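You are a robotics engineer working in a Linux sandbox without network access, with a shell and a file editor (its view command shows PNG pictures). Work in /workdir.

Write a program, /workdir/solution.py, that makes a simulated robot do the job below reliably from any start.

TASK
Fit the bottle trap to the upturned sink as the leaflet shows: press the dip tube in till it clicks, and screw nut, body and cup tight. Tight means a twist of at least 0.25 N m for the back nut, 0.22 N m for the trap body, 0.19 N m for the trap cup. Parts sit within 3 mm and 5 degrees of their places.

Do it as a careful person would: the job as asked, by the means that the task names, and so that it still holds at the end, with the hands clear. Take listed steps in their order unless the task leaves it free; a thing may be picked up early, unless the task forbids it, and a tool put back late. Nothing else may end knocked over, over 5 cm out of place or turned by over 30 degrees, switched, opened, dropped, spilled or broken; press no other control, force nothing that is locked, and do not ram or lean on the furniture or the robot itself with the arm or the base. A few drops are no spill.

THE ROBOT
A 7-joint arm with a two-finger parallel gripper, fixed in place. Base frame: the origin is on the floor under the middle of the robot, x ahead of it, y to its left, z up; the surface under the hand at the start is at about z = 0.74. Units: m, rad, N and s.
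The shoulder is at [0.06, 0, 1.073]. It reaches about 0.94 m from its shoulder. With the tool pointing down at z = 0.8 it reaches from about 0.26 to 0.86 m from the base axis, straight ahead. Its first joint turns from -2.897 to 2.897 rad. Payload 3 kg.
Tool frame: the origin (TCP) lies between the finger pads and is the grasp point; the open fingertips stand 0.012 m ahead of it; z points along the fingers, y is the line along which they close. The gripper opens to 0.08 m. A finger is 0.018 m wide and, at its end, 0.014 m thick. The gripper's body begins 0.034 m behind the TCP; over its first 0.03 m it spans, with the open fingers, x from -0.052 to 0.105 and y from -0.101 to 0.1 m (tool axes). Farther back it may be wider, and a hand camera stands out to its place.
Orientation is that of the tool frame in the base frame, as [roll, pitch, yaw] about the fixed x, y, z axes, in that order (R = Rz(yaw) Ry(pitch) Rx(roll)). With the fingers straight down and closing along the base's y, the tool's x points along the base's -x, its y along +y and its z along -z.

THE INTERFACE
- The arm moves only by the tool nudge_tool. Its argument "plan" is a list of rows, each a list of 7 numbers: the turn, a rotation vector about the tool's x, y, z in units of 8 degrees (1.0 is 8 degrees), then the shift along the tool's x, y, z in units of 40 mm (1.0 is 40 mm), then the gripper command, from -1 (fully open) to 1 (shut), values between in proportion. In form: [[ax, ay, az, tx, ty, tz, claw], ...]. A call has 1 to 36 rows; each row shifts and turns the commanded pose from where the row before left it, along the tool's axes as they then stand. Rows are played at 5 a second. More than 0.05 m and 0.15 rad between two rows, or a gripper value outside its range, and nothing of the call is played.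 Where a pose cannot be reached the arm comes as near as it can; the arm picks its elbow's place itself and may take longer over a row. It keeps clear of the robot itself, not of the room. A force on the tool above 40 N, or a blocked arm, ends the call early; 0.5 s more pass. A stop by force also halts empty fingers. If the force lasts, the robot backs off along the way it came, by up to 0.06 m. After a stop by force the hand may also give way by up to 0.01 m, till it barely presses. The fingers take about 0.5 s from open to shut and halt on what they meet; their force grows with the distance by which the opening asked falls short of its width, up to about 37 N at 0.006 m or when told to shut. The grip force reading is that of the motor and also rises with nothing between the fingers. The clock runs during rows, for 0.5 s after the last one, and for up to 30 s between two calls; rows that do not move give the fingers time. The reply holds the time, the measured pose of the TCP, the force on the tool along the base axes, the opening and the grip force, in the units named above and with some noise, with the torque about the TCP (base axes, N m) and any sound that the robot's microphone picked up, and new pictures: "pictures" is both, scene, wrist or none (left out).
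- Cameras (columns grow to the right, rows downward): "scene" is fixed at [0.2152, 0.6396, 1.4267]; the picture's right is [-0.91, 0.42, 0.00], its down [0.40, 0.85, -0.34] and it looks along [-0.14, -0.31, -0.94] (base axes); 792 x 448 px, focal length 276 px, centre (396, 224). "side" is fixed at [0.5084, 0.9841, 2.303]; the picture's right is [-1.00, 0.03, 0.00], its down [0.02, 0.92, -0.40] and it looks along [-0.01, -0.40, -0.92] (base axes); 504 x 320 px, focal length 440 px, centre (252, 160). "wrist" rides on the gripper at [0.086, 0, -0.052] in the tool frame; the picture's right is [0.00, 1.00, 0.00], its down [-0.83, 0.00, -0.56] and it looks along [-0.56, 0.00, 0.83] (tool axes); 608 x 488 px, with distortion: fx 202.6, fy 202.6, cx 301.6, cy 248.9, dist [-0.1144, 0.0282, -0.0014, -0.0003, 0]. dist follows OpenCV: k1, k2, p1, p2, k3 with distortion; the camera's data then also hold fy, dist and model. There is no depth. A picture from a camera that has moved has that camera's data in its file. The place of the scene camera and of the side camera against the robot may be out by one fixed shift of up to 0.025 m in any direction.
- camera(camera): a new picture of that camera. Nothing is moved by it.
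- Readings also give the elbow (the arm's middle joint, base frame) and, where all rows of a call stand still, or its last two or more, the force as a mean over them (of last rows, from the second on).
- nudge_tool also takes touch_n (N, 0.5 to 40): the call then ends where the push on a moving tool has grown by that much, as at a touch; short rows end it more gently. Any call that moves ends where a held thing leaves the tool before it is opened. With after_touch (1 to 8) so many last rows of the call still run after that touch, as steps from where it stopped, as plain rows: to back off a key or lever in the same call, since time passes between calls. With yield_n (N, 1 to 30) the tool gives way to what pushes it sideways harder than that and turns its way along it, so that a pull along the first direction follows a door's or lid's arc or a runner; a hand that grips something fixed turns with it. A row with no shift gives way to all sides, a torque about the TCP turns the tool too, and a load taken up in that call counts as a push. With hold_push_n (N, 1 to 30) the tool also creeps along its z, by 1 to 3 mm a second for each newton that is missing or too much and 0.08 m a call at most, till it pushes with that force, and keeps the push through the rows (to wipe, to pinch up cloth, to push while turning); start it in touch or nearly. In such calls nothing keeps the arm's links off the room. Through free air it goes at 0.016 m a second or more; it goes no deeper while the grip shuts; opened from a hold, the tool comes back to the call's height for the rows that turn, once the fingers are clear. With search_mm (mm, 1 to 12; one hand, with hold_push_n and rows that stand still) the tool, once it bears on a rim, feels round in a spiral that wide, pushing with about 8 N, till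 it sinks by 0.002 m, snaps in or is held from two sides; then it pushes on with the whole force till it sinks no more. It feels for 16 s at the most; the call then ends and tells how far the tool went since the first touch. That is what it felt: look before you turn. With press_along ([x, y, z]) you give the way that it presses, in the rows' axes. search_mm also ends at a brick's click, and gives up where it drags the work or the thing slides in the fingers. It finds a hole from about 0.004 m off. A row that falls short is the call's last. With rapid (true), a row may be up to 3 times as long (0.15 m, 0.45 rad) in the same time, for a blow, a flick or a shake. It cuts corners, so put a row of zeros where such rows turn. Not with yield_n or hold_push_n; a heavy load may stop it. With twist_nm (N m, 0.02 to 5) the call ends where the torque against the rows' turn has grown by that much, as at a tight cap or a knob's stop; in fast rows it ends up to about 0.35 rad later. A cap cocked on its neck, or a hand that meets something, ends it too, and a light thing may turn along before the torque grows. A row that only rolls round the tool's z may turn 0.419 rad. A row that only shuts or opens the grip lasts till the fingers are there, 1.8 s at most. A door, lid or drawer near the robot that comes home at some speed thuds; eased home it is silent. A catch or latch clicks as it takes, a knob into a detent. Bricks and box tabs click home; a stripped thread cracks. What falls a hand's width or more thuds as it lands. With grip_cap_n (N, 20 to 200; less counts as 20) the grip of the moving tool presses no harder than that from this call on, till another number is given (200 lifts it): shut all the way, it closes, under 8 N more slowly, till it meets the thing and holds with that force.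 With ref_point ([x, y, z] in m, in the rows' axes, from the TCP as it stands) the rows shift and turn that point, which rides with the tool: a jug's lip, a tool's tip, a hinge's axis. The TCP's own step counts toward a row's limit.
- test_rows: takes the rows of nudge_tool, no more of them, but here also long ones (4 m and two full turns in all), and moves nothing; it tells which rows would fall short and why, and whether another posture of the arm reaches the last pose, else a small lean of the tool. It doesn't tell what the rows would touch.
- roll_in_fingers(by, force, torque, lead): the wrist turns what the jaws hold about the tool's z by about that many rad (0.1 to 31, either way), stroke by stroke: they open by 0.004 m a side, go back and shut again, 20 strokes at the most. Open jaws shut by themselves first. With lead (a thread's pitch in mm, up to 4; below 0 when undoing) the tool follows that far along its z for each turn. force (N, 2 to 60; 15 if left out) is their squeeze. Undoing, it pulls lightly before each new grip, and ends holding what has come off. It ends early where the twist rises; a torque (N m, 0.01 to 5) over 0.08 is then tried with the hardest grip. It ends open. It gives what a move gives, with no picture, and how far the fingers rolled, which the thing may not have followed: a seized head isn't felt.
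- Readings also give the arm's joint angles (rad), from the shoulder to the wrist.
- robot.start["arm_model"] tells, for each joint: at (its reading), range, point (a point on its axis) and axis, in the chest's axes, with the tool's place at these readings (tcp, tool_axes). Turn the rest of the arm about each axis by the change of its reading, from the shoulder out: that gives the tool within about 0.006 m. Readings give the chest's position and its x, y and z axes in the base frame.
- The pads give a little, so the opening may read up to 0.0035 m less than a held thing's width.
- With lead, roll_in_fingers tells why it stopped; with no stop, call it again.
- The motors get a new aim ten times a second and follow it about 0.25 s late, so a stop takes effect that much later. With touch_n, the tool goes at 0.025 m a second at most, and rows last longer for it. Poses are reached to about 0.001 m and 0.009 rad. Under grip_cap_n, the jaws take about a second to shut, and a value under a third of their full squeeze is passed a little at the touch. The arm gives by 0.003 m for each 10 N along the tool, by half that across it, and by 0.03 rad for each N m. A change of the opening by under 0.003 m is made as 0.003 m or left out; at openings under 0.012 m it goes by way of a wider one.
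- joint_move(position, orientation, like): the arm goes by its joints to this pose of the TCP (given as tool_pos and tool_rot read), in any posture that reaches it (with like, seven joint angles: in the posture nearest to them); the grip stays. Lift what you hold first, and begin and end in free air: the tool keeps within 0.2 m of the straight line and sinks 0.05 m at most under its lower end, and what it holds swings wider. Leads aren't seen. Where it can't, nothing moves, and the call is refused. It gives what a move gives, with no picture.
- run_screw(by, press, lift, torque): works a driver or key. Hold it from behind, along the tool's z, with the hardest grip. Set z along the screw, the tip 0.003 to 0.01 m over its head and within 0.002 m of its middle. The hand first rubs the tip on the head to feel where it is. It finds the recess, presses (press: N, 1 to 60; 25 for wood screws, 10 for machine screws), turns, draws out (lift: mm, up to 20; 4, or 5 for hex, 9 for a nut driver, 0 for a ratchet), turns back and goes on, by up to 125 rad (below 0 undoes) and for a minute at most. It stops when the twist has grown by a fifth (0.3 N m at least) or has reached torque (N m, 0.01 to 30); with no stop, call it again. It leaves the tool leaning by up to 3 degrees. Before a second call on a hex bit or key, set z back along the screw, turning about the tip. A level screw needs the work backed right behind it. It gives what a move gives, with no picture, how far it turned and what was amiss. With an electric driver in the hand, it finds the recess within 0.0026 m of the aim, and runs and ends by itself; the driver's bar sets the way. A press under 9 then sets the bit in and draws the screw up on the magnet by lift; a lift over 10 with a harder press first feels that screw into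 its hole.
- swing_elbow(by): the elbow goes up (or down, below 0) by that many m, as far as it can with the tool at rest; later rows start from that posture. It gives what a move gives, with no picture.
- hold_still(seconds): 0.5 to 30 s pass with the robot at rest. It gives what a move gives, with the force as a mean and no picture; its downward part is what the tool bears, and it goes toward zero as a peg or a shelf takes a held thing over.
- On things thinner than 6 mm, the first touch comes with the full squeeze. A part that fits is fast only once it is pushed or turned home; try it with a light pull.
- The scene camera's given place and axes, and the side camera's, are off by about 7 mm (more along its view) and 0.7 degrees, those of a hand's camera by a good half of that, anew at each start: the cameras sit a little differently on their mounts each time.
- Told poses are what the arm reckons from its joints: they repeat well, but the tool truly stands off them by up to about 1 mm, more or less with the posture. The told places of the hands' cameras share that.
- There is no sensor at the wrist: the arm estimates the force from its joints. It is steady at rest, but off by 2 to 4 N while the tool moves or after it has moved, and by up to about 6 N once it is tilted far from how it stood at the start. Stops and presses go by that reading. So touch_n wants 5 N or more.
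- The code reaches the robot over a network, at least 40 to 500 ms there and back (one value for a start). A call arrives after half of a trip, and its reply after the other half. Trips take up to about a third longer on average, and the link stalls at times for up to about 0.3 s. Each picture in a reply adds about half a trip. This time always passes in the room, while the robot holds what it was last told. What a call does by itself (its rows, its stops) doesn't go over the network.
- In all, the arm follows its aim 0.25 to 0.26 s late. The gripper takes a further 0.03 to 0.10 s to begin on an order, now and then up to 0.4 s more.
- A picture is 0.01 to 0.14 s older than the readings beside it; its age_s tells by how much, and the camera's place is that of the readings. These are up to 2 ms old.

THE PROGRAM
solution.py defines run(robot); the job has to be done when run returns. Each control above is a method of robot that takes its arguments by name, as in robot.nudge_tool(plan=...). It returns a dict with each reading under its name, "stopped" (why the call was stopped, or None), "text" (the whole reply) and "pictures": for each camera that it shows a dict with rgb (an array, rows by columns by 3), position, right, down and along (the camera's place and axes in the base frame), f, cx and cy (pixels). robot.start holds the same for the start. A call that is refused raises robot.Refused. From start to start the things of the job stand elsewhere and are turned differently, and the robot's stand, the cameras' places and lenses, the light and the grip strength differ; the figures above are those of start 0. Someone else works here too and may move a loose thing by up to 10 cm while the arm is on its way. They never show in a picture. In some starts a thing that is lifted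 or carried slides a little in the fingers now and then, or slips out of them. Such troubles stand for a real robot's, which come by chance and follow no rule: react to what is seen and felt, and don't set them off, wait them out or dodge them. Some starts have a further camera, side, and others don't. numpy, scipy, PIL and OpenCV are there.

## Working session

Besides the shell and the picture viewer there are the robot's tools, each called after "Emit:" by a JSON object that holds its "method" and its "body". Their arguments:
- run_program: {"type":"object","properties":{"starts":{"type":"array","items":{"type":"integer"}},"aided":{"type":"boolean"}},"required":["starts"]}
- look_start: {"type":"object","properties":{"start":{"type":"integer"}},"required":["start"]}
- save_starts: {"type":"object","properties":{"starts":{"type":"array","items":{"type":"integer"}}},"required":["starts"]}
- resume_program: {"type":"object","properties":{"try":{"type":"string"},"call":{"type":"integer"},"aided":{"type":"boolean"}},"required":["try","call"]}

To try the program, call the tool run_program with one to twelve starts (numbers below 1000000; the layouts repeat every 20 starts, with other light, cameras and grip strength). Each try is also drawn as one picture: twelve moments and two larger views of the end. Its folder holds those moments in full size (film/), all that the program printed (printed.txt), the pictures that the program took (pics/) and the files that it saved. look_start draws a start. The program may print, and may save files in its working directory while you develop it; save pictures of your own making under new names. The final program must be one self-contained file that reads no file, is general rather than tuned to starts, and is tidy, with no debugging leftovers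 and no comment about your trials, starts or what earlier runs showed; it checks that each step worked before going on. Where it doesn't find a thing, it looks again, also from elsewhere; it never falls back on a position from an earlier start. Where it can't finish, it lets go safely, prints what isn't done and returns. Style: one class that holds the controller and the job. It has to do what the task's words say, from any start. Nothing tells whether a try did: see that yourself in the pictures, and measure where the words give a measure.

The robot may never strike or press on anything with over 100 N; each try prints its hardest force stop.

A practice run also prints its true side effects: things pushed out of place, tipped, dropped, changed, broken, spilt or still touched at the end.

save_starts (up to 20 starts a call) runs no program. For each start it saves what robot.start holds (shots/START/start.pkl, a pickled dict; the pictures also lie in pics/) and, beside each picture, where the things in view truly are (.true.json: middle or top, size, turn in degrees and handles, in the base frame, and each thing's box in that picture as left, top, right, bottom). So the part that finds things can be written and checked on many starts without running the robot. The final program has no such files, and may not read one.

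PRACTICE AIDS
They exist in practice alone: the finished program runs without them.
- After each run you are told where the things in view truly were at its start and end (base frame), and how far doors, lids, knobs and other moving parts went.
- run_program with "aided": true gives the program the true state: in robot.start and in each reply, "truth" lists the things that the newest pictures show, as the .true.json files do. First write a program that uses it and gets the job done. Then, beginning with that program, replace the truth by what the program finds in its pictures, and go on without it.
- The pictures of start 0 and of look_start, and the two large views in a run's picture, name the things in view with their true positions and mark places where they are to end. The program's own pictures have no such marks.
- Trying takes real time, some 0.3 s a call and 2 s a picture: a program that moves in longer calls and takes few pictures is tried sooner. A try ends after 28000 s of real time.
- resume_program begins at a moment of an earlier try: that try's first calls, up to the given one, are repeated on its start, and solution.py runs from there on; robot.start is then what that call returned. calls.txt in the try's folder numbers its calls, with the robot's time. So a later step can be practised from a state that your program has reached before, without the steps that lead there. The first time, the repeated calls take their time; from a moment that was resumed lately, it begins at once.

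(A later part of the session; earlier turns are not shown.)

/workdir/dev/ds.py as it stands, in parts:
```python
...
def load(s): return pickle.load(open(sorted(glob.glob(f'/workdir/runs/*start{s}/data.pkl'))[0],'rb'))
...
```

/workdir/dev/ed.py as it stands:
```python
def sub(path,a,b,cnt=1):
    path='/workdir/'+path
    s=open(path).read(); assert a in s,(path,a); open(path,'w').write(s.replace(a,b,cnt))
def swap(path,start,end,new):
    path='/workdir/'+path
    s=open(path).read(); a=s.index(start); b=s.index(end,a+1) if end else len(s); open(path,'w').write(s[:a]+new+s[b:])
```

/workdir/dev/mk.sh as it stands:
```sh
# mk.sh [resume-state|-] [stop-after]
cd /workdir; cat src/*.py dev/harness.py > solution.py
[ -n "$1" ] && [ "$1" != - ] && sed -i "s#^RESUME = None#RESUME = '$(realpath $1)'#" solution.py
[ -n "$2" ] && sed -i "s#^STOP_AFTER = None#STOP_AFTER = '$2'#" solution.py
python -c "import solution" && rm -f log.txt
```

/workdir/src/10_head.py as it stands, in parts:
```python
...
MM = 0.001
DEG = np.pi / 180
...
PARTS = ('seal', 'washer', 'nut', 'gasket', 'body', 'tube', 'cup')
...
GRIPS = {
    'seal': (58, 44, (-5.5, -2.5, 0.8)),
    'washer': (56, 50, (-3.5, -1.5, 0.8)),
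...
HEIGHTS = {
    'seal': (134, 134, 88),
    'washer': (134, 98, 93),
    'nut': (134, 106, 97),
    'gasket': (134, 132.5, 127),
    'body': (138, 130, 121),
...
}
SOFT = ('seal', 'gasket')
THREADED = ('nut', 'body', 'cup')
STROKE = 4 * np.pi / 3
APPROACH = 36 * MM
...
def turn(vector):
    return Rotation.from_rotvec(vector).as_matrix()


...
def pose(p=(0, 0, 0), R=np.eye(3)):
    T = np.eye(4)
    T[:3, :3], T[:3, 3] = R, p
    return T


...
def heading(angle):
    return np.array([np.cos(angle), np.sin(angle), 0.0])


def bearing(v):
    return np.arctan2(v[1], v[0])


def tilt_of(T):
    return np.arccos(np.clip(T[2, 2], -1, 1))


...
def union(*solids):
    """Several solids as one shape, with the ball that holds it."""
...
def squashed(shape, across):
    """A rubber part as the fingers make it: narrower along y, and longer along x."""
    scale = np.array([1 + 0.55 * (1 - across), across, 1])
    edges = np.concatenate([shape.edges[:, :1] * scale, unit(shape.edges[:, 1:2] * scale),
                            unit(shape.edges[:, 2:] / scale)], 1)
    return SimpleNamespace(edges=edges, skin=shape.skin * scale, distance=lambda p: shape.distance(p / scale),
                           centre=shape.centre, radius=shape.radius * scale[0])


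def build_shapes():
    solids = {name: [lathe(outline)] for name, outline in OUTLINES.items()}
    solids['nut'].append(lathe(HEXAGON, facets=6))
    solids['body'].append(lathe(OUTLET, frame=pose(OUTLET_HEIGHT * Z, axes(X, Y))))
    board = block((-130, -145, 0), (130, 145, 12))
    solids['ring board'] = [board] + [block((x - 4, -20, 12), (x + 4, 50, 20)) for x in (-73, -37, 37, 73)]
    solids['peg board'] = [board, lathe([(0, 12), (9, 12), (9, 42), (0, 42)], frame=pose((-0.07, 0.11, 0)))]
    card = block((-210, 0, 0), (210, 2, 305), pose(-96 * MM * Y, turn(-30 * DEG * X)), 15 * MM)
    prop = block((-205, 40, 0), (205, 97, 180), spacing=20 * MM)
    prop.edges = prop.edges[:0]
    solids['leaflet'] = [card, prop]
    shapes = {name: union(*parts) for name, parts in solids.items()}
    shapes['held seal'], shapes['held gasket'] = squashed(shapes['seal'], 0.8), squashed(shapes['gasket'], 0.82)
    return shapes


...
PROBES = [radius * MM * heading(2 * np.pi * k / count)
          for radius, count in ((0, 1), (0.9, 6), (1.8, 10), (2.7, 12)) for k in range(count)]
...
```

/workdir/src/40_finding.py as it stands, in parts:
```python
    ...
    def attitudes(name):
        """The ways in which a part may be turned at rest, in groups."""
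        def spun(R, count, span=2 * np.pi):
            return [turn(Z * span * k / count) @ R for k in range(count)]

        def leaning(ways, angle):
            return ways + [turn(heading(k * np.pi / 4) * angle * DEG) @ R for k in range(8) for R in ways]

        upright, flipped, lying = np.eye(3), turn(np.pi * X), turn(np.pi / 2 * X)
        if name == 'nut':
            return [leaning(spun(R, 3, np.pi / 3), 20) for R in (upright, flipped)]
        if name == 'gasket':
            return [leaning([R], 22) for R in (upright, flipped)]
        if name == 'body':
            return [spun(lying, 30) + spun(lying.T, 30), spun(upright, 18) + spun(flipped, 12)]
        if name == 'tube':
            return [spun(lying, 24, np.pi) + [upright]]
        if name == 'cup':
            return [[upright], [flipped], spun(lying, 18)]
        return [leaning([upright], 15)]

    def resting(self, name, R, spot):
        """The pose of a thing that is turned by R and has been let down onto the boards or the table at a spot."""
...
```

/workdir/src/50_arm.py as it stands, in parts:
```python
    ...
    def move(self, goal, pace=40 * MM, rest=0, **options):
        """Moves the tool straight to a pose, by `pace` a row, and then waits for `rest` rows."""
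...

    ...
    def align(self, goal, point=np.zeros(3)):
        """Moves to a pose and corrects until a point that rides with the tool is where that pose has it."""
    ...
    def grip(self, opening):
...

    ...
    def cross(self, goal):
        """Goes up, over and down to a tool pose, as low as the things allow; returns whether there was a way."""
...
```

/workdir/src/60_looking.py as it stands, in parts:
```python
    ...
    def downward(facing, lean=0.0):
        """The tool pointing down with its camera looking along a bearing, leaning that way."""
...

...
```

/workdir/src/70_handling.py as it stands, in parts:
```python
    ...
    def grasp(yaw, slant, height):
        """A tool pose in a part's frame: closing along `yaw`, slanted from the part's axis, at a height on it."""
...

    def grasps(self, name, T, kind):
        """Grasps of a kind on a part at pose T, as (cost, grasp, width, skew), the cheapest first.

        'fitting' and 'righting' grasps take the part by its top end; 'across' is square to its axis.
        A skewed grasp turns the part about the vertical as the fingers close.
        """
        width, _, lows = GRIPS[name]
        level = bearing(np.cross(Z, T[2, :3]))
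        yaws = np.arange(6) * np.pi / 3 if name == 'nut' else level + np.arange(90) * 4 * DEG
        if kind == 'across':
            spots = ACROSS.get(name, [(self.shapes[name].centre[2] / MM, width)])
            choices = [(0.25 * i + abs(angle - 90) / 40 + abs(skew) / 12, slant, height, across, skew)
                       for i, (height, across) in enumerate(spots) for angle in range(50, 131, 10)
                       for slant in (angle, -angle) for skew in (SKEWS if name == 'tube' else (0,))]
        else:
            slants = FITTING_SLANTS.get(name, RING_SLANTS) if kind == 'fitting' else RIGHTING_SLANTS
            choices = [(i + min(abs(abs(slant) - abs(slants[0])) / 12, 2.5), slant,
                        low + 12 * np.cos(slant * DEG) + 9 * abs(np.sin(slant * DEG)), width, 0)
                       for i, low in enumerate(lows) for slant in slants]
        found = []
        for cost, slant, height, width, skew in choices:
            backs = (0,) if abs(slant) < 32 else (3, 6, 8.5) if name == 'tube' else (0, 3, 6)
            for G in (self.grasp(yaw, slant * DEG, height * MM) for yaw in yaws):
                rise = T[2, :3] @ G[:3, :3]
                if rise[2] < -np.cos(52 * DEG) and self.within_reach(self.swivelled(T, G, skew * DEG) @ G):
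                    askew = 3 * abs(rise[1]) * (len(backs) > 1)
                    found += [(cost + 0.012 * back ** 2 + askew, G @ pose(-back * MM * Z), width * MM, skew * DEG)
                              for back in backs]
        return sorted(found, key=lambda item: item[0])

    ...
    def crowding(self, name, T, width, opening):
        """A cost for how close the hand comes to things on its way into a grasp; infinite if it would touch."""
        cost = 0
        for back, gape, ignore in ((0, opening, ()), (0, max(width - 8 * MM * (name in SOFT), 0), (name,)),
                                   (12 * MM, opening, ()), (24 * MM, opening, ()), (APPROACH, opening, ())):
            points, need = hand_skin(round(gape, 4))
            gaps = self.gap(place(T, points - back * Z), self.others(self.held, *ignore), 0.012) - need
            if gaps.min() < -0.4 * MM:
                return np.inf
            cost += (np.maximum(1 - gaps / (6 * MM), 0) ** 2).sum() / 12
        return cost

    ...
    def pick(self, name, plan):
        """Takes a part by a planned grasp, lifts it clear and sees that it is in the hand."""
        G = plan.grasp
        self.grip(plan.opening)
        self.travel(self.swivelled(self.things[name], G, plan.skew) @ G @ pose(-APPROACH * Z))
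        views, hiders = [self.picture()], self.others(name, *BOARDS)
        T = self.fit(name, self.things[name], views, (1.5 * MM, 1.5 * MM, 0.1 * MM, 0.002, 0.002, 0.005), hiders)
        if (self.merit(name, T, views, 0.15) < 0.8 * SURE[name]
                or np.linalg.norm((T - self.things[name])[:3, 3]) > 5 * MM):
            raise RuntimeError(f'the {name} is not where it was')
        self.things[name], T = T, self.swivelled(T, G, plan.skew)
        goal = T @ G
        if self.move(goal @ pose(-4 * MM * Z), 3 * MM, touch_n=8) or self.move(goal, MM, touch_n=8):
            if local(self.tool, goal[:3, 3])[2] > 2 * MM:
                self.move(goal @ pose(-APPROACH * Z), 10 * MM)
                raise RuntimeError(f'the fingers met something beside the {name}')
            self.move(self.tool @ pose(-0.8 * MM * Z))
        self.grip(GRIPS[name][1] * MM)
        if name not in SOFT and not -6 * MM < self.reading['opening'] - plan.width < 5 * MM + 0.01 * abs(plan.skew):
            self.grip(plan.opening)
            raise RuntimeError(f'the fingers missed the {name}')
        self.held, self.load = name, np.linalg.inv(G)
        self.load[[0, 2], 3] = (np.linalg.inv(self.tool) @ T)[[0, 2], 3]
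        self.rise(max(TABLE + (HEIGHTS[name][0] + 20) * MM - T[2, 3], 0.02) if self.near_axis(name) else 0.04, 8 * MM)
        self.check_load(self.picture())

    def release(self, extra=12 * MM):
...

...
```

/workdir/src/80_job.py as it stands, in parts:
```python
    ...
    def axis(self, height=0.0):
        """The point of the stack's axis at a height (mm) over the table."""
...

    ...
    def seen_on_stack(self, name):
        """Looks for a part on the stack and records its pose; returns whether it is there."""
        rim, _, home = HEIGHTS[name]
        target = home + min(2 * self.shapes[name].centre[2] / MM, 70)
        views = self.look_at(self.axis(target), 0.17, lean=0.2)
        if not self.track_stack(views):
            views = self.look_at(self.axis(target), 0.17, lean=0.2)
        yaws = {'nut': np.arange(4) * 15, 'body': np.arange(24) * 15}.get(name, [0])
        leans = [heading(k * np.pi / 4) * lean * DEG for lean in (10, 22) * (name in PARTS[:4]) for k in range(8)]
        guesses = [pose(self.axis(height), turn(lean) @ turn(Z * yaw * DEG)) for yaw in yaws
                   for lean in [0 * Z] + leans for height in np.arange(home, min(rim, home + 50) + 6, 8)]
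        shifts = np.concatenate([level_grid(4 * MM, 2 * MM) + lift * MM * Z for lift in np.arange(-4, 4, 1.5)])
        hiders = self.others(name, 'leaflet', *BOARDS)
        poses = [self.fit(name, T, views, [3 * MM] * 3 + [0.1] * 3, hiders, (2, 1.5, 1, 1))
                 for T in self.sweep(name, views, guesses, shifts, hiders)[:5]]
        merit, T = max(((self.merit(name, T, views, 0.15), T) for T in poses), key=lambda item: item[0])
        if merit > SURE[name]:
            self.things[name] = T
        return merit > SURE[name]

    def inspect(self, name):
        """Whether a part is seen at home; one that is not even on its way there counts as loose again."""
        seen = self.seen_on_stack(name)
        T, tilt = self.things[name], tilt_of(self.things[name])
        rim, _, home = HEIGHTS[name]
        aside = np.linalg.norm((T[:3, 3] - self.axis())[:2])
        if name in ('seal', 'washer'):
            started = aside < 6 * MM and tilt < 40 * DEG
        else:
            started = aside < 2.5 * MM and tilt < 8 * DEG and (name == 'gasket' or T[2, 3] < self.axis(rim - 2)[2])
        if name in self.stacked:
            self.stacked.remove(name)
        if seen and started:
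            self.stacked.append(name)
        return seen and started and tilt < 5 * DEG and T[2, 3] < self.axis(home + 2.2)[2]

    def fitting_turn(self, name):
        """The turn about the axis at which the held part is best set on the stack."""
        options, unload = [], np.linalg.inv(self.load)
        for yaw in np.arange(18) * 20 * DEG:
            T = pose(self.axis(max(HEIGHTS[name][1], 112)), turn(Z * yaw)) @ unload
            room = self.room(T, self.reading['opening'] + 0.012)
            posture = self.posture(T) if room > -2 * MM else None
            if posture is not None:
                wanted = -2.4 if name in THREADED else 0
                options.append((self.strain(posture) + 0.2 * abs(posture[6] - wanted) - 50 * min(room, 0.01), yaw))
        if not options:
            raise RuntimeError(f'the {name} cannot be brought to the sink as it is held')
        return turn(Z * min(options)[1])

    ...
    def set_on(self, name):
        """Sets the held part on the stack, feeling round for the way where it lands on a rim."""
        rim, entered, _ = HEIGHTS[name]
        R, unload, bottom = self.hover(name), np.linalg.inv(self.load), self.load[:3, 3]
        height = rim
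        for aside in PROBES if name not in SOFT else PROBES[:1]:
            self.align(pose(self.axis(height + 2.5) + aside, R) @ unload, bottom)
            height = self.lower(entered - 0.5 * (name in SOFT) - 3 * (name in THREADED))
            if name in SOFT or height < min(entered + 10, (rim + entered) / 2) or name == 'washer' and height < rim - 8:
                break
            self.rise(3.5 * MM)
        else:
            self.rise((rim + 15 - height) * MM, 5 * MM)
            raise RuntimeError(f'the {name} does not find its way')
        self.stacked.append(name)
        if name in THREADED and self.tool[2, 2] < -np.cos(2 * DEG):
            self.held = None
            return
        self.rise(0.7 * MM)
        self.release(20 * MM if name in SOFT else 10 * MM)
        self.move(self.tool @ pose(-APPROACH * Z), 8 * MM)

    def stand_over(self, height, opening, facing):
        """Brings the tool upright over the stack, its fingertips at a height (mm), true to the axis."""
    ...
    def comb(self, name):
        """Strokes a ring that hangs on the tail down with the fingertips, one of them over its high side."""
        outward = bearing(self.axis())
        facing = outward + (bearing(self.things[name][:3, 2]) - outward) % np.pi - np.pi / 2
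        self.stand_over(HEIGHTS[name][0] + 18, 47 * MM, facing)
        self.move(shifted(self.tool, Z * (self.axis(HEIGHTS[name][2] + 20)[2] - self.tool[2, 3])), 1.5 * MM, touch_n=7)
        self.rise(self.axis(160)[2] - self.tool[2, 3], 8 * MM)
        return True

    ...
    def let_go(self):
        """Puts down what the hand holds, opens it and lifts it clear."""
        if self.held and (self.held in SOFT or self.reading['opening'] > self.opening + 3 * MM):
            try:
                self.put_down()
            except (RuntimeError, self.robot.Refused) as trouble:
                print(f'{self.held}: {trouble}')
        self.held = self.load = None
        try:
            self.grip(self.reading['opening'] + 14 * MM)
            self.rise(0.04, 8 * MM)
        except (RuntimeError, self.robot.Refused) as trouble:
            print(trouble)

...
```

View /workdir/dev/a.png

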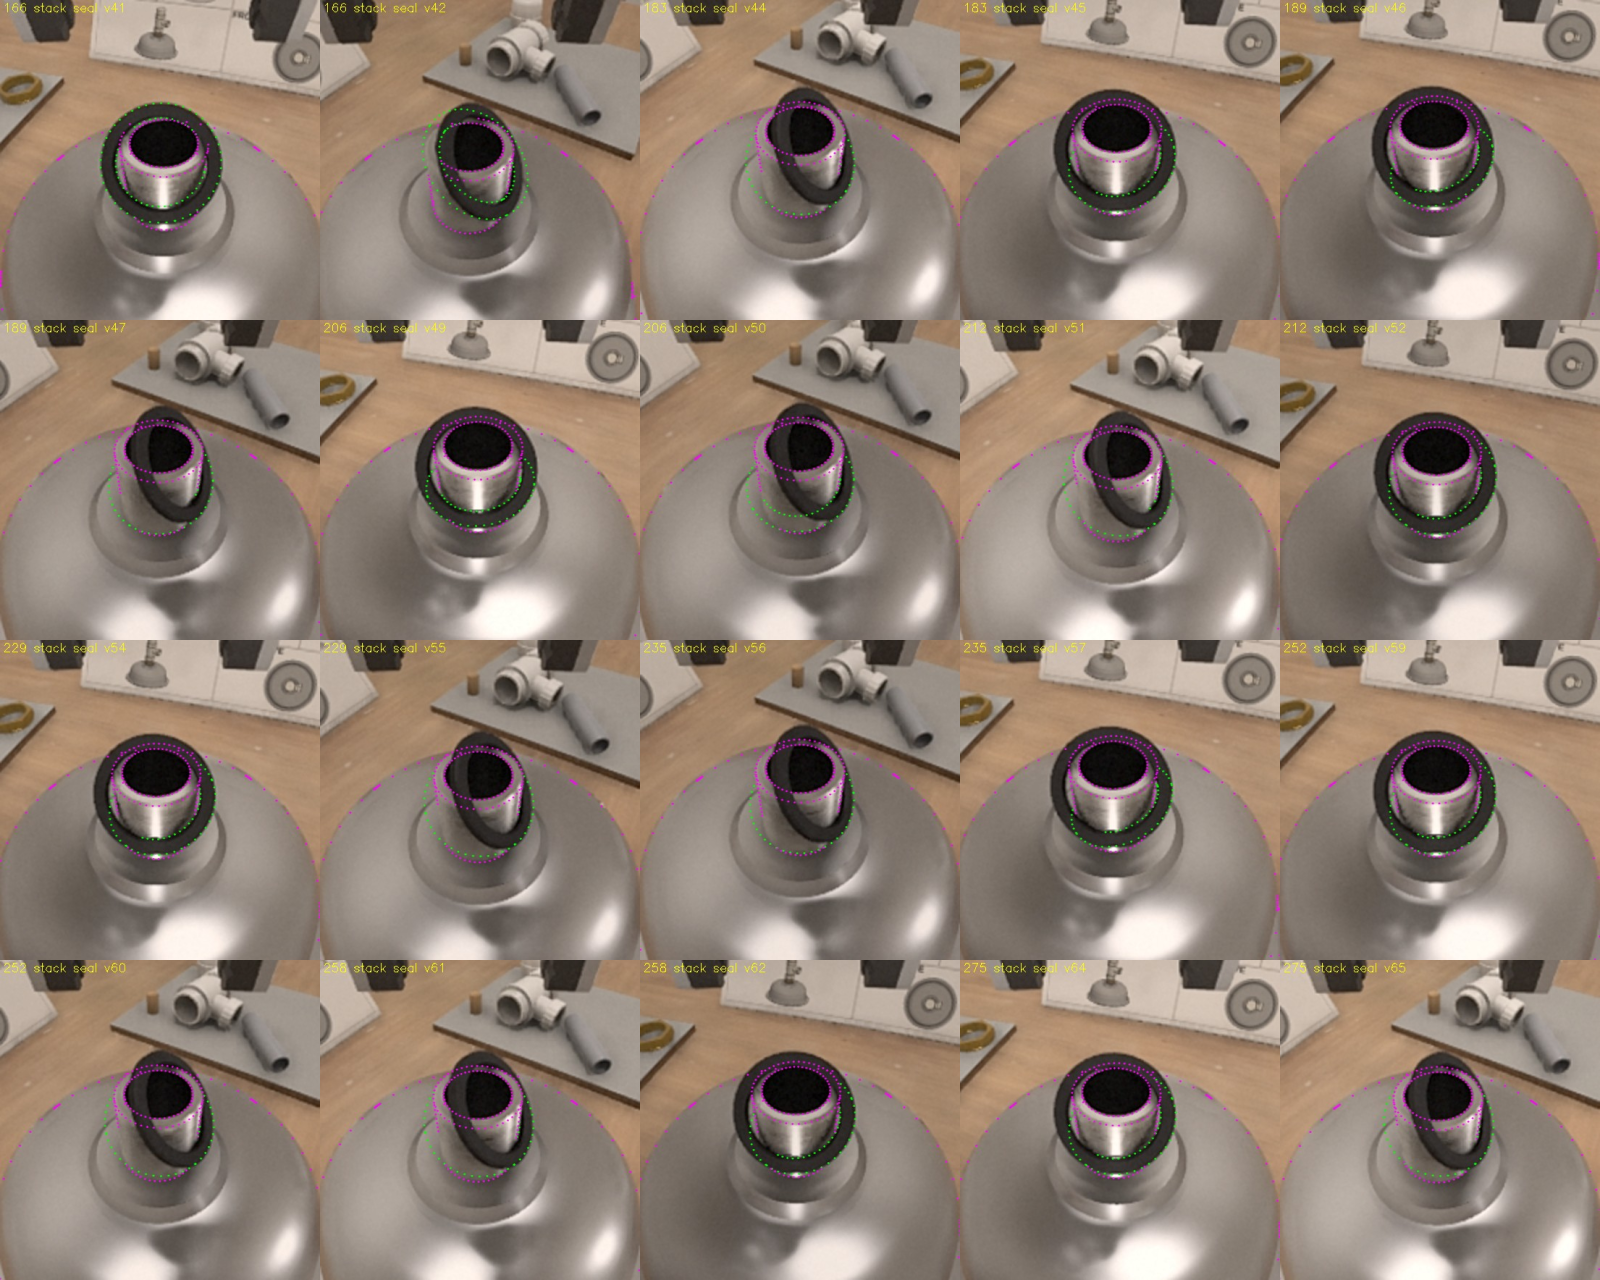

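```bash
cd /workdir; for n in 003 004 005 006 007 008; do echo "=== $n"; d=$(ls -d runs/${n}_*); tail -n 32 $d/solution.py | cut -c1-220 | grep -v '^$' | tail -n 22; echo ---; head -c 1500 $d/printed.txt; done 2>&1 | head -230
```

```text
=== 003
    def tool_for_cam(s,cpos,along,down):
        a=unit(along); d=np.asarray(down,float); d=unit(d-a*(d@a))
        Rc=np.column_stack([np.cross(d,a),d,a]); R=Rc@s.cam_R.T
        return np.asarray(cpos)-R@s.cam_p,R
def run(robot):
    b=Base(robot)
    print(os.getcwd(), [a for a in dir(robot) if not a.startswith('_')])
    print(b.cam_p,b.cam_R)
    c=np.array([0.648,0.561,0.873]); yaw=np.radians(-48)
    u=np.array([np.cos(yaw),np.sin(yaw),0]); f=np.array([-np.sin(yaw),np.cos(yaw),0]); Z=np.array([0,0,1.])
    up=unit(f*0.193+Z*0.265); n=np.cross(u,up)
    print(n)
    k=0
    for dist,a,h in [(0.26,0,0.06),(0.16,-0.12,0.12),(0.16,0,0.12),(0.16,0.12,0.12),(0.16,0.12,0.03),(0.16,0,0.03),(0.16,-0.12,0.03),(0.16,-0.08,-0.04),(0.16,0.08,-0.04)]:
        cp=c+u*a+up*h+n*dist
        p,R=b.tool_for_cam(cp,-n,up)
        print('target',p,R[:,2])
        r=b.move(p,R,show=(k==0))
        print(b.p-p,r['joint angles'])
        r=b.snap('leaf%d'%k); 
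        if k==0: print(r['text'],r.keys())
        k+=1
---
/workdir/runs/003_start11 ['Refused', 'start']
[ 0.0867  0.0013 -0.0525] [[-0.0013 -0.8274 -0.5617]
 [ 1.     -0.0011 -0.0006]
 [-0.0002 -0.5617  0.8274]]
[-0.6007 -0.5409  0.5887]
target [0.5927 0.5096 1.0545] [ 0.2514  0.2261 -0.9411]
>> nudge_tool {} 
 clock: 2.3
tool_pos: [0.5929, 0.5092, 1.0545]
tool_rot: [-3.141, 0.346, -2.407]
wrist_force: [0.9, -3.5, 0.4]
ft_torque: [0.26, 0.18, 0.27]
opening: 0.08
grip_force: 0.1
joint angles: [0.73, 0.429, 0.04, 1.628, -0.04, 0.74, 0.052]
elbow: [0.2117, 0.1402, 1.3259]
joints allow a turn about the tool's z of: [2.443, -4.014]
chest position: [-0.0, -0.0, 1.073]
chest axes: [[1.0, 0.0, 0.0001], [0.0, 1.0, 0.0001], [-0.0001, -0.0001, 1.0]]
[ 0.0002 -0.0004  0.    ] [0.73, 0.429, 0.04, 1.628, -0.04, 0.74, 0.052]
taken dict_keys(['stopped', 'text', 'taken', 'truth', 'pictures'])
target [0.5987 0.6765 1.0441] [ 0.2514  0.2261 -0.9411]
[-0.0007 -0.0083  0.0001] [0.895, 1.114, 0.033, 0.483, -0.094, 1.206, 0.192]
target [0.679  0.5873 1.0441] [ 0.2514  0.2261 -0.9411]
[0.0004 0.0009 0.0006] [0.738, 0.997, 0.054, 0.698, -0.061, 1.103, 0.047]
target [0.7593 0.4981 1.0441] [ 0.2514  0.2261 -0.9411]
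[-0.0007 -0.0003 -0.0001] [0.585, 1.066, 0.075, 0.576, -0.021, 1.157, -0.126]
target [0.72   0.4627 0.9714] [ 0.2514  0.2261 -0.9411]
[ 0.001  -0.0003  0.0002] [0.545, 0.759, 0.082, 1.306, -0.014, 0.737, -0.129]
target [0.6397 0.5519 0.9714] [ 0.2514  0.2261 -0.9411]
[ 0.      0.0005 -0.0005] [0.716, 0.735, 0.063, 1.349, -0.075, 0.716, 0.072]
targ=== 004
            al=d*np.cos(e)-Z*np.sin(e)
            dist=0.11 if name not in('sink',) else 0.12
            # tool down, camera placed along the wanted ray
            R=frame(-Z,-d)
            cp=c-al*dist
            p=cp-R@b.cam_p
            if p[2]<c[2]+h:
                # tilt fingers up
                for t in np.radians(np.arange(0,60,5)):
                    R=frame(-Z*np.cos(t)+d*np.sin(t),-d*np.cos(t)-Z*np.sin(t)); p=cp-R@b.cam_p
                    if p[2]>=c[2]+h: break
                p[2]=max(p[2],c[2]+h)
            up=b.p.copy(); up[2]=max(up[2],0.96 if first or name=='sink' else 0.9)
            b.move(up); 
            try:
                b.call('joint_move',position=[p[0],p[1],max(up[2],p[2])],orientation=list(Rot.from_matrix(R).as_euler('xyz')),show=first and name=='sink')
            except robot.Refused as ex:
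                print(name,k,'refused',ex); continue
            first=False
            r=b.move(p,R)
            print(name,k,b.p-p,r['joint angles'])
            b.snap('%s%d'%(name,k))
---
>> joint_move {'position': [np.float64(0.3861687607370922), np.float64(0.39181865724230613), np.float64(1.0357)], 'orientation': [np.float64(-3.141592653589793), np.float64(0.0), np.float64(-2.3476232715242)]} 
 clock: 3.7
tool_pos: [0.3865, 0.3922, 1.035]
tool_rot: [3.14, -0.005, -2.344]
wrist_force: [0.5, 1.1, -0.1]
ft_torque: [-0.09, 0.14, 0.0]
opening: 0.08
grip_force: 0.0
joint angles: [0.974, -0.07, -0.096, 2.246, -0.005, 0.969, 0.084]
elbow: [0.1, 0.0451, 1.394]
chest position: [0.0001, 0.0001, 1.0729]
chest axes: [[1.0, 0.0, 0.0], [0.0, 1.0, 0.0], [0.0, 0.0, 1.0]]
sink 0 [0.0004 0.0006 0.0008] [0.953, 0.131, -0.077, 2.356, 0.016, 0.653, 0.07]
sink 1 [ 0.0006 -0.0001  0.0001] [1.307, 0.002, -0.578, 2.731, -0.831, -0.038, 0.773]
sink 2 [ 0.0007 -0.0007  0.0005] [-0.23, 0.063, 1.171, 2.513, -0.658, 0.707, 2.073]
sink 3 [ 0.0001 -0.0002 -0.0003] [1.974, 0.075, -1.077, 2.477, 0.035, 0.799, -3.417]
sink 4 [ 0.0006 -0.0005 -0.0001] [0.717, 0.01, 0.127, 2.553, 0.641, 0.593, -1.887]
sink 5 [ 0.0004  0.     -0.0007] [0.913, 0.061, -0.059, 2.443, 0.295, 0.822, -2.431]
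body 0 [0.0002 0.0003 0.0003] [0.478, 0.36, -0.134, 2.304, 0.096, 0.487, -0.04]
body 1 [ 0.0007  0.     -0.0001] [0.749, 0.367, -0.218, 2.339, 2.15, -0.037, -1.895]
body 2 [ 0.0004  0.0001 -0.0001] [1.375, 0.45, -0.923, 2.515, 0.01, 0.354, 1.588]
body 3 [-0.0001  0.0001  0.0002] [2.087, -1.326, -1.691, 2.293, -1.325, 1.545, -2.597]
body 4 [ 0.0003  0.0001 -0.0006] [0.784, 0.297, -0.429, 2.443, 0.986, 0.56, -2.208]
=== 005
        return t
Z=np.array([0,0,1.])
def down(a): return frame(-Z,[-np.cos(a),-np.sin(a),0])
def run(robot):
    b=Base(robot)
    sink=np.array([0.441,0.226,0.874])
    for name,c,ops in (('rubber seal',[0.265,0.466,0.7625],[0.06,0.056,0.052]),('plastic washer',[0.179,0.534,0.762],[0.059,0.054])):
        c=np.array(c); R=down(np.radians(-38+90))
        b.move([b.p[0],b.p[1],0.96]); b.move([c[0],c[1],0.96],R); b.move(c+[0,0,0.05]); b.grip(0.072)
        t=b.tell(name,name[0]+'0'); c[:2]=t['centre'][:2]
        b.move([c[0],c[1],0.7665],R,step=0.01); b.brief('down')
        for i,o in enumerate(ops):
            b.grip(o); b.brief('grip %.3f'%o); b.tell(name,name[0]+'g%d'%i)
        b.move(b.p+[0,0,0.03],R,step=0.01); b.brief('lift'); b.tell(name,name[0]+'l')
        b.move([c[0],c[1],0.92],R); b.move(sink+[0,0,0.03],R); b.move(sink+[0,0,0.015],R); b.brief('over'); t=b.tell(name,name[0]+'o')
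        off=np.array(t['centre'])-b.p; off[2]=0
        b.move(sink-off+[0,0,0.012],R)
        b.move(sink-off+[0,0,-0.03],R,step=0.004,touch_n=5); b.brief('on'); t=b.tell(name,name[0]+'n')
        b.move(sink-off+[0,0,-0.055],R,step=0.002,touch_n=5); b.brief('touch'); t=b.tell(name,name[0]+'t')
        for i in range(2):
            b.call('nudge_tool',plan=[[0,0,0,0,0,0,b.claw]]*2); b.brief('zero')
        b.grip(0.072); b.brief('open'); b.move(sink+[0,0,0.03],R); b.tell(name,name[0]+'e')
---
    rubber seal ([0.265, 0.466, 0.762], [0.058, 0.058, 0.005], 'yaw', -38.0, 'tilt', 0, 'in tool', array([0.0004, 0.0003, 0.0504]))
down t 7.2 p [0.2646, 0.4659, 0.7664] rot [3.138, 0.002, -2.23] F [-1.5, 0.3, 0.7] T [0.0, -0.05, -0.02] op 0.072 0.1 q7 0.171 
grip 0.060 t 8.0 p [0.2647, 0.466, 0.7665] rot [3.138, 0.003, -2.23] F [-1.5, 0.3, 0.7] T [0.01, -0.03, -0.02] op 0.0602 0.1 q7 0.171 ['mean force: [-1.41, 0.32, 0.63]']
    rubber seal ([0.265, 0.466, 0.762], [0.058, 0.058, 0.005], 'yaw', -38.0, 'tilt', 0, 'in tool', array([-0.0002, -0.0003,  0.0045]))
grip 0.056 t 9.3 p [0.2646, 0.4659, 0.7664] rot [3.138, 0.003, -2.23] F [-1.5, 0.4, 0.6] T [0.01, -0.02, 0.0] op 0.0563 0.6 q7 0.171 ['mean force: [-1.41, 0.31, 0.62]']
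    rubber seal ([0.265, 0.466, 0.762], [0.058, 0.058, 0.005], 'yaw', -38.0, 'tilt', 0, 'in tool', array([-0.0003, -0.0003,  0.0044]))
grip 0.052 t 10.8 p [0.2648, 0.4659, 0.7665] rot [3.138, 0.003, -2.23] F [-1.3, 0.6, 0.9] T [-0.02, -0.01, -0.01] op 0.0522 0.7 q7 0.171 ['mean force: [-1.24, 0.43, 0.83]']
    rubber seal ([0.265, 0.466, 0.763], [0.058, 0.058, 0.005], 'yaw', -38.0, 'tilt', 0, 'in tool', array([-0.0002, -0.0001,  0.0035]))
lift t 12.2 p [0.2643, 0.4661, 0.7964] rot [-3.141, -0.004, -2.23] F [-0.3, 0.6, 0.2] T [-0.04, 0.15, -0.14] op 0.0522 0.6 q7 0.188 
    rubber seal ([0.265, 0.466, 0.782], [0.058, 0.058, 0.005], 'yaw', -38.0, 'tilt', 0, 'in tool', array([-0.0004, -0.0006,  0.0144]))
over t 16.5 p [0.441, 0.2261, 0.8895] rot [-3.138, -0.0=== 006
Z=np.array([0,0,1.])
def down(a): return frame(-Z,[-np.cos(a),-np.sin(a),0])
def run(robot):
    b=Base(robot)
    name='rubber seal'
    c=np.array([0.265,0.466,0.7625]); R=down(np.radians(-38+90))
    b.move([b.p[0],b.p[1],0.96]); b.move([c[0],c[1],0.96],R); b.move(c+[0,0,0.05]); b.grip(0.072)
    for i,o in enumerate([0.054,0.048,0.042,0.034]):
        t=b.tell(name); c[:2]=t['centre'][:2]
        b.move([c[0],c[1],0.7655],R,step=0.005)
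        b.grip(o); b.brief('grip %.3f'%o); b.tell(name,'g%d'%i)
        b.move(b.p+[0,0,0.008],R,step=0.002); b.brief('lift'); b.tell(name)
        b.call('hold_still',seconds=3); b.tell(name,'l%d'%i)
        b.move([c[0],c[1],0.7655],R,step=0.002); b.grip(0.072); b.tell(name)
    b.move(b.p+[0,0,0.03],R); b.grip(0.02)
    t=b.tell(name); c[:2]=t['centre'][:2]
    g=c+R[:,1]*0.0255
    b.move([g[0],g[1],0.79],R); b.move([g[0],g[1],0.7705],R,step=0.003); b.brief('wall'); b.tell(name,'w0')
    b.grip(0.0); b.brief('wall grip'); b.tell(name,'w1')
    b.move(b.p+[0,0,0.008],R,step=0.002); b.brief('lift'); b.tell(name)
    b.call('hold_still',seconds=3); b.tell(name,'w2')
    b.move(b.p+[0,0,0.1],R); b.brief('lift'); b.tell(name,'w3')
---
    rubber seal ([0.265, 0.466, 0.762], [0.058, 0.058, 0.005], 'yaw', -38.0, 'tilt', 0, 'in tool', array([-0.0004,  0.0002,  0.0498]))
grip 0.054 t 9.2 p [0.2651, 0.4664, 0.7662] rot [3.136, 0.005, -2.236] F [0.1, 1.0, 1.8] T [0.0, 0.11, -0.02] op 0.0544 0.3 q7 0.178 ['mean force: [-0.11, 0.85, 1.54]']
    rubber seal ([0.265, 0.466, 0.762], [0.058, 0.058, 0.005], 'yaw', -38.0, 'tilt', 0, 'in tool', array([ 0.0004, -0.0002,  0.0042]))
lift t 10.8 p [0.2646, 0.466, 0.7742] rot [-3.141, -0.004, -2.236] F [-0.5, 0.3, 0.1] T [-0.12, 0.11, -0.14] op 0.0544 0.1 q7 0.187 
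    rubber seal ([0.264, 0.466, 0.763], [0.058, 0.058, 0.005], 'yaw', -38.0, 'tilt', 0, 'in tool', array([0.0003, 0.0005, 0.0112]))
    rubber seal ([0.264, 0.466, 0.762], [0.058, 0.058, 0.005], 'yaw', -38.0, 'tilt', 0, 'in tool', array([0.0005, 0.0005, 0.0123]))
    rubber seal ([0.265, 0.465, 0.762], [0.058, 0.058, 0.005], 'yaw', -38.0, 'tilt', 0, 'in tool', array([ 0.0009, -0.0006,  0.0033]))
    rubber seal ([0.265, 0.465, 0.762], [0.058, 0.058, 0.005], 'yaw', -38.0, 'tilt', 0, 'in tool', array([ 0.0009, -0.0006,  0.0033]))
grip 0.048 t 19.7 p [0.2651, 0.4651, 0.7658] rot [3.14, -0.001, -2.236] F [-0.8, 0.7, 0.2] T [-0.04, 0.24, -0.11] op 0.0435 14.0 q7 0.182 ['mean force: [-0.56, 0.78, 0.17]']
    rubber seal ([0.265, 0.465, 0.762], [0.058, 0.058, 0.005], 'yaw', -38.0, 'tilt', 0, 'in tool', array([0.0001, 0.    , 0.0038]))
lift t 21.3 p [0.265, 0.4645, 0.7733] rot [3.14, -0.001, -2.236] F [-1.4, 1.2, 1.4] T [-=== 007
def down(a): return frame(-Z,[-np.cos(a),-np.sin(a),0])
def run(robot):
    b=Base(robot)
    sink=np.array([0.441,0.2263,0.874])
    def fetch(name,c,z,R,o):
        c=np.array(c)
        b.move([b.p[0],b.p[1],0.93]); b.move([c[0],c[1],0.93],R); b.move(c+[0,0,0.05]); b.grip(0.072)
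        t=b.tell(name); c[:2]=t['centre'][:2]
        b.move([c[0],c[1],z],R,step=0.01); b.grip(o); b.brief('grip')
        b.move([c[0],c[1],0.92],R); b.move(sink+[0,0,0.03],R); b.move(sink+[0,0,0.017],R); b.brief('over'); t=b.tell(name,name[0]+'o')
    R=down(np.radians(-38+90)); name='rubber seal'
    fetch(name,[0.265,0.466,0.7625],0.7685,R,0.04)
    b.move(sink+[0,0,-0.005],R,step=0.001,touch_n=5); b.brief('on'); b.tell(name,'rn')
    b.grip(0.062); b.brief('open'); b.tell(name,'r1')
    b.move(sink+[0,0,0.03],R); b.tell(name,'r2')
    name='plastic washer'
    fetch(name,[0.179,0.534,0.762],0.7685,R,0.05)
    b.move(sink+[0,0,-0.028],R,step=0.002,touch_n=5); b.brief('on'); b.grip(0.065); b.move(sink+[0,0,0.03],R); b.tell(name,'p2')
    name='back nut'; R=down(np.radians(29))
    fetch(name,[0.346,0.503,0.759],0.7655,R,0.0)
    b.move(sink+[0,0,-0.028],R,step=0.001,touch_n=5); b.brief('on'); b.tell(name,'n1')
    b.call('hold_still',seconds=1); b.brief('still')
---
    rubber seal ([0.265, 0.466, 0.762], [0.058, 0.058, 0.005], 'yaw', -38.0, 'tilt', 0, 'in tool', array([-0.0002,  0.0002,  0.0509]))
grip t 8.7 p [0.2654, 0.4658, 0.769] rot [3.142, 0.0, -2.239] F [-0.1, 0.2, 1.9] T [-0.06, -0.05, -0.19] op 0.0438 16.8 q7 0.201 ['mean force: [0.07, 0.27, 1.55]']
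stopped stopped in row 3: the held thing left the tool; the commanded pose is now the measured one
over t 12.6 p [0.4408, 0.2269, 0.8898] rot [-3.14, 0.001, -2.234] F [-0.9, 0.8, 1.2] T [0.0, -0.01, -0.08] op 0.0403 0.1 q7 -0.377 
    rubber seal ([0.264, 0.467, 0.762], [0.058, 0.058, 0.005], 'yaw', -41.0, 'tilt', 0, 'in tool', array([-0.0802,  0.2873,  0.1274]))
stopped stopped in row 8: the force on the tool changed by as much as was asked; the commanded pose now lies on the row's line, as far along as the tool got
on t 15.0 p [0.442, 0.2263, 0.8865] rot [-3.14, 0.005, -2.232] F [-0.5, -2.4, 6.3] T [0.0, 0.14, -0.15] op 0.0397 0.0 q7 -0.391 ["stopped in row 8: the force on the tool changed by as much as was asked; the commanded pose now lies on the row's line, as far along as the tool got"]
    rubber seal ([0.264, 0.467, 0.762], [0.058, 0.058, 0.005], 'yaw', -41.0, 'tilt', 0, 'in tool', array([-0.08  ,  0.2885,  0.1244]))
open t 16.4 p [0.4417, 0.2263, 0.8862] rot [-3.138, 0.004, -2.232] F [-1.1, -0.2, 0.5] T [-0.05, 0.07, -0.1] op 0.0621 0.1 q7 -0.387 ['mean force: [-1.1, -0.27, 0.61]']
    rubber seal ([0.264, 0.467, 0.762], [0.058, 0.058, 0.005], 'yaw', -41.0, 'tilt', 0, 'in t=== 008
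            r=s.robot.camera(camera=c)
            for t in (r['truth']['things'] if isinstance(r['truth'],dict) else r['truth']):
                if t['name']==name: return t
    def tell(s,name,snap=None):
        t=None
        if snap:
            r=s.snap(snap)
            t=next((t for t in (r['truth']['things'] if isinstance(r['truth'],dict) else r['truth']) if t['name']==name),None)
        t=t or s.truth(name)
        print('   ',name,t and (t['centre'],t['size'],'yaw',t['yaw'],'tilt',t['tilt'],'in tool',s.R.T@(np.array(t['centre'])-s.p)))
        return t
Z=np.array([0,0,1.])
def down(a): return frame(-Z,[-np.cos(a),-np.sin(a),0])
def run(robot):
    b=Base(robot); b.claw=1; name='back nut'
    R=b.R
    for i in range(3):
        b.call('nudge_tool',plan=[[0,0,1.0,0,0,0,1]]*6,hold_push_n=5,twist_nm=0.3); b.brief('turn'); b.tell(name)
    b.tell('upturned steel sink')
    for i in range(4):
        r=b.call('roll_in_fingers',by=10,lead=2.0,torque=0.35,force=20); b.brief('roll'); b.tell(name,'n%d'%i); b.tell('upturned steel sink')
        print({k:v for k,v in r.items() if k not in('text','pictures','truth')} if i==0 else '')
---
turn t 62.1 p [0.441, 0.2266, 0.8591] rot [-3.141, 0.0, 2.803] F [-0.6, 0.8, 5.0] T [-0.07, 0.14, 0.12] op 0.0582 27.4 q7 0.831 
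    back nut ([0.441, 0.226, 0.853], [0.056, 0.059, 0.014], 'yaw', -21.0, 'tilt', 0, 'in tool', array([-0.0002, -0.0006,  0.0061]))
turn t 63.9 p [0.4414, 0.2271, 0.859] rot [3.14, -0.002, 1.972] F [-2.5, -1.4, 7.2] T [0.02, 0.01, 0.09] op 0.0582 26.5 q7 1.648 
```

```bash
cd /workdir; cut -c1-170 runs/006_start13/printed.txt | sed "s/\[0.058, 0.058, 0.005\], //; s/rot \[[^]]*\]//; s/T \[[^]]*\]//"; for n in 009 010 011 012; do echo "=== $n"; d=$(ls -d runs/${n}_*); sed -n '/^def run/,$p' $d/solution.py | grep -i -c seal; done; grep -l "rubber seal" runs/0[012]*/solution.py
```

```text
    rubber seal ([0.265, 0.466, 0.762], 'yaw', -38.0, 'tilt', 0, 'in tool', array([-0.0004,  0.0002,  0.0498]))
grip 0.054 t 9.2 p [0.2651, 0.4664, 0.7662]  F [0.1, 1.0, 1.8]  op 0.0544 0.3 q7 0.178 ['mean force: [-0.11, 0.85, 1.54]']
    rubber seal ([0.265, 0.466, 0.762], 'yaw', -38.0, 'tilt', 0, 'in tool', array([ 0.0004, -0.0002,  0.0042]))
lift t 10.8 p [0.2646, 0.466, 0.7742]  F [-0.5, 0.3, 0.1]  op 0.0544 0.1 q7 0.187 
    rubber seal ([0.264, 0.466, 0.763], 'yaw', -38.0, 'tilt', 0, 'in tool', array([0.0003, 0.0005, 0.0112]))
    rubber seal ([0.264, 0.466, 0.762], 'yaw', -38.0, 'tilt', 0, 'in tool', array([0.0005, 0.0005, 0.0123]))
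    rubber seal ([0.265, 0.465, 0.762], 'yaw', -38.0, 'tilt', 0, 'in tool', array([ 0.0009, -0.0006,  0.0033]))
    rubber seal ([0.265, 0.465, 0.762], 'yaw', -38.0, 'tilt', 0, 'in tool', array([ 0.0009, -0.0006,  0.0033]))
grip 0.048 t 19.7 p [0.2651, 0.4651, 0.7658]  F [-0.8, 0.7, 0.2]  op 0.0435 14.0 q7 0.182 ['mean force: [-0.56, 0.78, 0.17
    rubber seal ([0.265, 0.465, 0.762], 'yaw', -38.0, 'tilt', 0, 'in tool', array([0.0001, 0.    , 0.0038]))
lift t 21.3 p [0.265, 0.4645, 0.7733]  F [-1.4, 1.2, 1.4]  op 0.048 1.1 q7 0.185 
    rubber seal ([0.265, 0.465, 0.769], 'yaw', -38.0, 'tilt', 0, 'in tool', array([-0.0004,  0.0003,  0.0043]))
    rubber seal ([0.265, 0.465, 0.769], 'yaw', -38.0, 'tilt', 0, 'in tool', array([-0.0003,  0.0002,  0.0043]))
    rubber seal ([0.265, 0.465, 0.762], 'yaw', -38.0, 'tilt', 0, 'in tool', array([0.0005, 0.0001, 0.0039]))
    rubber seal ([0.265, 0.465, 0.762], 'yaw', -38.0, 'tilt', 0, 'in tool', array([0.0005, 0.0001, 0.0039]))
grip 0.042 t 29.9 p [0.2649, 0.4647, 0.7655]  F [-0.6, 1.1, 1.0]  op 0.0442 16.3 q7 0.194 ['mean force: [-0.59, 0.83, 1.07
    rubber seal ([0.265, 0.465, 0.762], 'yaw', -39.0, 'tilt', 0, 'in tool', array([-0.0003,  0.0001,  0.0035]))
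lift t 31.5 p [0.2646, 0.4648, 0.7714]  F [-0.1, 0.8, -6.7]  op 0.0442 16.6 q7 0.192 
    rubber seal ([0.265, 0.465, 0.767], 'yaw', -38.0, 'tilt', 1, 'in tool', array([-0.0004, -0.0002,  0.0044]))
    rubber seal ([0.265, 0.465, 0.766], 'yaw', -38.0, 'tilt', 1, 'in tool', array([-0.0003, -0.0002,  0.0055]))
    rubber seal ([0.265, 0.465, 0.762], 'yaw', -38.0, 'tilt', 0, 'in tool', array([ 0.0007, -0.0004,  0.0055]))
    rubber seal ([0.265, 0.465, 0.762], 'yaw', -38.0, 'tilt', 0, 'in tool', array([ 0.0007, -0.0004,  0.0055]))
grip 0.034 t 39.4 p [0.2645, 0.465, 0.7658]  F [-1.7, 1.4, 2.4]  op 0.0438 26.8 q7 0.197 ['mean force: [-1.3, 0.98, 1.65]']
    rubber seal ([0.265, 0.466, 0.762], 'yaw', -38.0, 'tilt', 0, 'in tool', array([-0.0011,  0.0002,  0.0038]))
lift t 41.1 p [0.2645, 0.4639, 0.7706]  F [-1.0, -0.2, -6.1]  op 0.0438 26.6 q7 0.197 
    rubber seal ([0.265, 0.464, 0.767], 'yaw', -38.0, 'tilt', 0, 'in tool', array([-0.0004, -0.0003,  0.0036]))
    rubber seal ([0.265, 0.465, 0.767], 'yaw', -38.0, 'tilt', 1, 'in tool', array([-0.0009,  0.0002,  0.0037]))
    rubber seal ([0.265, 0.466, 0.762], 'yaw', -38.0, 'tilt', 0, 'in tool', array([-0.0006,  0.0007,  0.0062]))
    rubber seal ([0.265, 0.466, 0.762], 'yaw', -38.0, 'tilt', 0, 'in tool', array([-0.0008, -0.0002,  0.0358]))
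wall t 51.7 p [0.2447, 0.4816, 0.7727]  F [-1.3, -0.8, 5.1]  op 0.0198 0.1 q7 0.23 
    rubber seal ([0.265, 0.466, 0.762], 'yaw', -38.0, 'tilt', 0, 'in tool', array([-0.0002, -0.0256,  0.0107]))
wall grip t 52.8 p [0.2454, 0.4817, 0.7727]  F [-0.5, -0.7, 4.8]  op 0.0077 26.9 q7 0.222 ['mean force: [-0.64, -0.72, 4.79]']
    rubber seal ([0.265, 0.466, 0.762], 'yaw', -39.0, 'tilt', 0, 'in tool', array([ 0.0003, -0.0252,  0.0106]))
lift t 54.4 p [0.2448, 0.4806, 0.779]  F [-0.6, 0.4, 0.2]  op 0.0077 27.3 q7 0.239 
    rubber seal ([0.264, 0.465, 0.769], 'yaw', -39.0, 'tilt', 1, 'in tool', array([ 0.0004, -0.0247,  0.0102]))
    rubber seal ([0.264, 0.465, 0.769], 'yaw', -39.0, 'tilt', 1, 'in tool', array([ 0.0004, -0.0249,  0.0102]))
lift t 59.3 p [0.2451, 0.481, 0.8784]  F [0.1, 1.7, 1.3]  op 0.0077 26.9 q7 0.258 
    rubber seal ([0.264, 0.466, 0.868], 'yaw', -39.0, 'tilt', 0, 'in tool', array([ 0.0003, -0.0242,  0.0103]))
=== 009
1
=== 010
1
=== 011
1
=== 012
0
runs/005_start13/solution.py
runs/006_start13/solution.py
runs/007_start13/solution.py
runs/009_start13/solution.py
runs/010_start13/solution.py
runs/011_start13/solution.py
runs/026_start20/solution.py
runs/026_start23/solution.py
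runs/027_start21/solution.py
runs/027_start22/solution.py
runs/027_start24/solution.py
runs/027_start25/solution.py
runs/027_start26/solution.py
runs/027_start27/solution.py
runs/027_start28/solution.py
runs/027_start29/solution.py
runs/027_start30/solution.py
runs/028_start31/solution.py
runs/028_start32/solution.py
runs/028_start33/solution.py
runs/028_start34/solution.py
runs/028_start35/solution.py
runs/028_start36/solution.py
runs/028_start37/solution.py
runs/028_start38/solution.py
runs/028_start39/solution.py
runs/029_start13/solution.py
```

```bash
cd /workdir; python - <<'EOF'
import sys; sys.path.insert(0,'dev')
from ed import *
sub('src/10_head.py',"'seal': (58, 44, (-5.5, -2.5, 0.8)),","'seal': (8.5, 0, (-2.5, 0.8)),")
sub('src/10_head.py',"SOFT = ('seal', 'gasket')\n","SEAL_WALL = 24.5 * MM\nLAID_ON = ('seal', 'gasket')\n")
sub('src/10_head.py','''    shapes = {name: union(*parts) for name, parts in solids.items()}
    shapes['held seal'], shapes['held gasket'] = squashed(shapes['seal'], 0.8), squashed(shapes['gasket'], 0.82)
    return shapes
''','''    return {name: union(*parts) for name, parts in solids.items()}
''')
sub('src/10_head.py','''    """A rubber part as the fingers make it: narrower along y, and longer along x."""
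    scale = np.array([1 + 0.55 * (1 - across), across, 1])''','''    """A rubber part as the fingers make it: narrower along y, and a little longer along x."""
    scale = np.array([1 + 0.15 * (1 - across), across, 1])''')
p='src/70_handling.py'
sub(p,"            for G in (self.grasp(yaw, slant * DEG, height * MM) for yaw in yaws):\n","            for yaw in yaws:\n                G = self.grasp(yaw, slant * DEG, height * MM) @ pose(SEAL_WALL * Y * (name == 'seal'))\n")
sub(p,"(0, max(width - 8 * MM * (name in SOFT), 0), (name,))","(0, width, (name,))")
sub(p,'''        if name not in SOFT and not -6 * MM < self.reading['opening'] - plan.width < 5 * MM + 0.01 * abs(plan.skew):
            self.grip(plan.opening)
            raise RuntimeError(f'the fingers missed the {name}')
        self.held, self.load = name, np.linalg.inv(G)
        self.load[[0, 2], 3] = (np.linalg.inv(self.tool) @ T)[[0, 2], 3]
''','''        if name == 'gasket':
            self.shapes['held gasket'] = squashed(self.shapes[name], self.reading['opening'] / plan.width)
            spin = pose(R=turn(Z * (bearing(G[:3, 1]) - np.pi / 2)))
            T, G = T @ spin, spin.T @ G
        elif not -5 * MM < self.reading['opening'] - plan.width < 5 * MM + 0.01 * abs(plan.skew):
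            self.grip(plan.opening)
            self.move(goal @ pose(-APPROACH * Z), 10 * MM)
            raise RuntimeError(f'the fingers missed the {name}')
        self.held, self.load = name, np.linalg.inv(G)
        self.load[[0, 2], 3] = (np.linalg.inv(self.tool) @ T)[[0, 2], 3]
''')
p='src/80_job.py'
sub(p,'''        leans = [heading(k * np.pi / 4) * lean * DEG for lean in (10, 22) * (name in PARTS[:4]) for k in range(8)]
        guesses = [pose(self.axis(height), turn(lean) @ turn(Z * yaw * DEG)) for yaw in yaws
                   for lean in [0 * Z] + leans for height in np.arange(home, min(rim, home + 50) + 6, 8)]
''','''        leans = {'seal': (12, 30, 48), 'washer': (12, 30, 48), 'nut': (15,), 'gasket': (12, 25)}.get(name, ())
        leans = [(X, 0)] + [(heading(k * np.pi / 6), lean * DEG) for lean in leans for k in range(12)]
        guesses = [pose(self.axis(height) + 21 * MM * (1 - np.cos(lean)) * np.cross(hinge, Z),
                        turn(hinge * lean) @ turn(Z * yaw * DEG))
                   for yaw in yaws for hinge, lean in leans for height in np.arange(home, min(rim, home + 50) + 6, 8)
                   if lean < 20 * DEG or height > rim - 16]
''')
sub(p,"started = aside < 6 * MM and tilt < 40 * DEG","started = aside < 11 * MM and tilt < 60 * DEG")
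sub(p,"if room > -2 * MM else None","if room > -4 * MM else None")
sub(p,"for aside in PROBES if name not in SOFT else PROBES[:1]:\n            self.align(pose(self.axis(height + 2.5) + aside, R) @ unload, bottom)","for aside in PROBES:\n            self.align(pose(self.axis(height + (6 if name == 'seal' else 2.5)) + aside, R) @ unload, bottom)")
sub(p,"0.5 * (name in SOFT)","0.5 * (name in LAID_ON)")
sub(p,"if name in SOFT or height","if name in LAID_ON or height")
sub(p,"self.release(20 * MM if name in SOFT else 10 * MM)","self.release(18 * MM if name == 'gasket' else 10 * MM)")
sub(p,"(self.held in SOFT or","(self.held == 'gasket' or")
sub(p,'''        outward = bearing(self.axis())
        facing = outward + (bearing(self.things[name][:3, 2]) - outward) % np.pi - np.pi / 2
        self.stand_over(HEIGHTS[name][0] + 18, 47 * MM, facing)
''','''        rim, outward, high = HEIGHTS[name][0], bearing(self.axis()), -heading(bearing(self.things[name][:3, 2]))
        facing = outward + (bearing(high) - outward) % np.pi - np.pi / 2
        if tilt_of(self.things[name]) > 20 * DEG:
            self.stand_over(rim + 24, 0, facing)
            for height, way, pace in ((rim + 36, -12, 10), (rim + 14, -12, 2), (rim + 14, 7, 1.5), (rim + 30, 7, 8)):
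                self.move(pose(self.axis(height) + way * MM * high, self.downward(facing)), pace * MM, touch_n=7)
        self.stand_over(rim + 18, 47 * MM, facing)
''')
sub(p,'''"""Strokes a ring that hangs on the tail down with the fingertips, one of them over its high side."""''','''"""Strokes a ring that hangs on the tail down with the fingertips, first nudging its high side off the rim."""''')
EOF
grep -n SOFT src/*.py; sh dev/mk.sh - gasket
```

```text
(no output)
```

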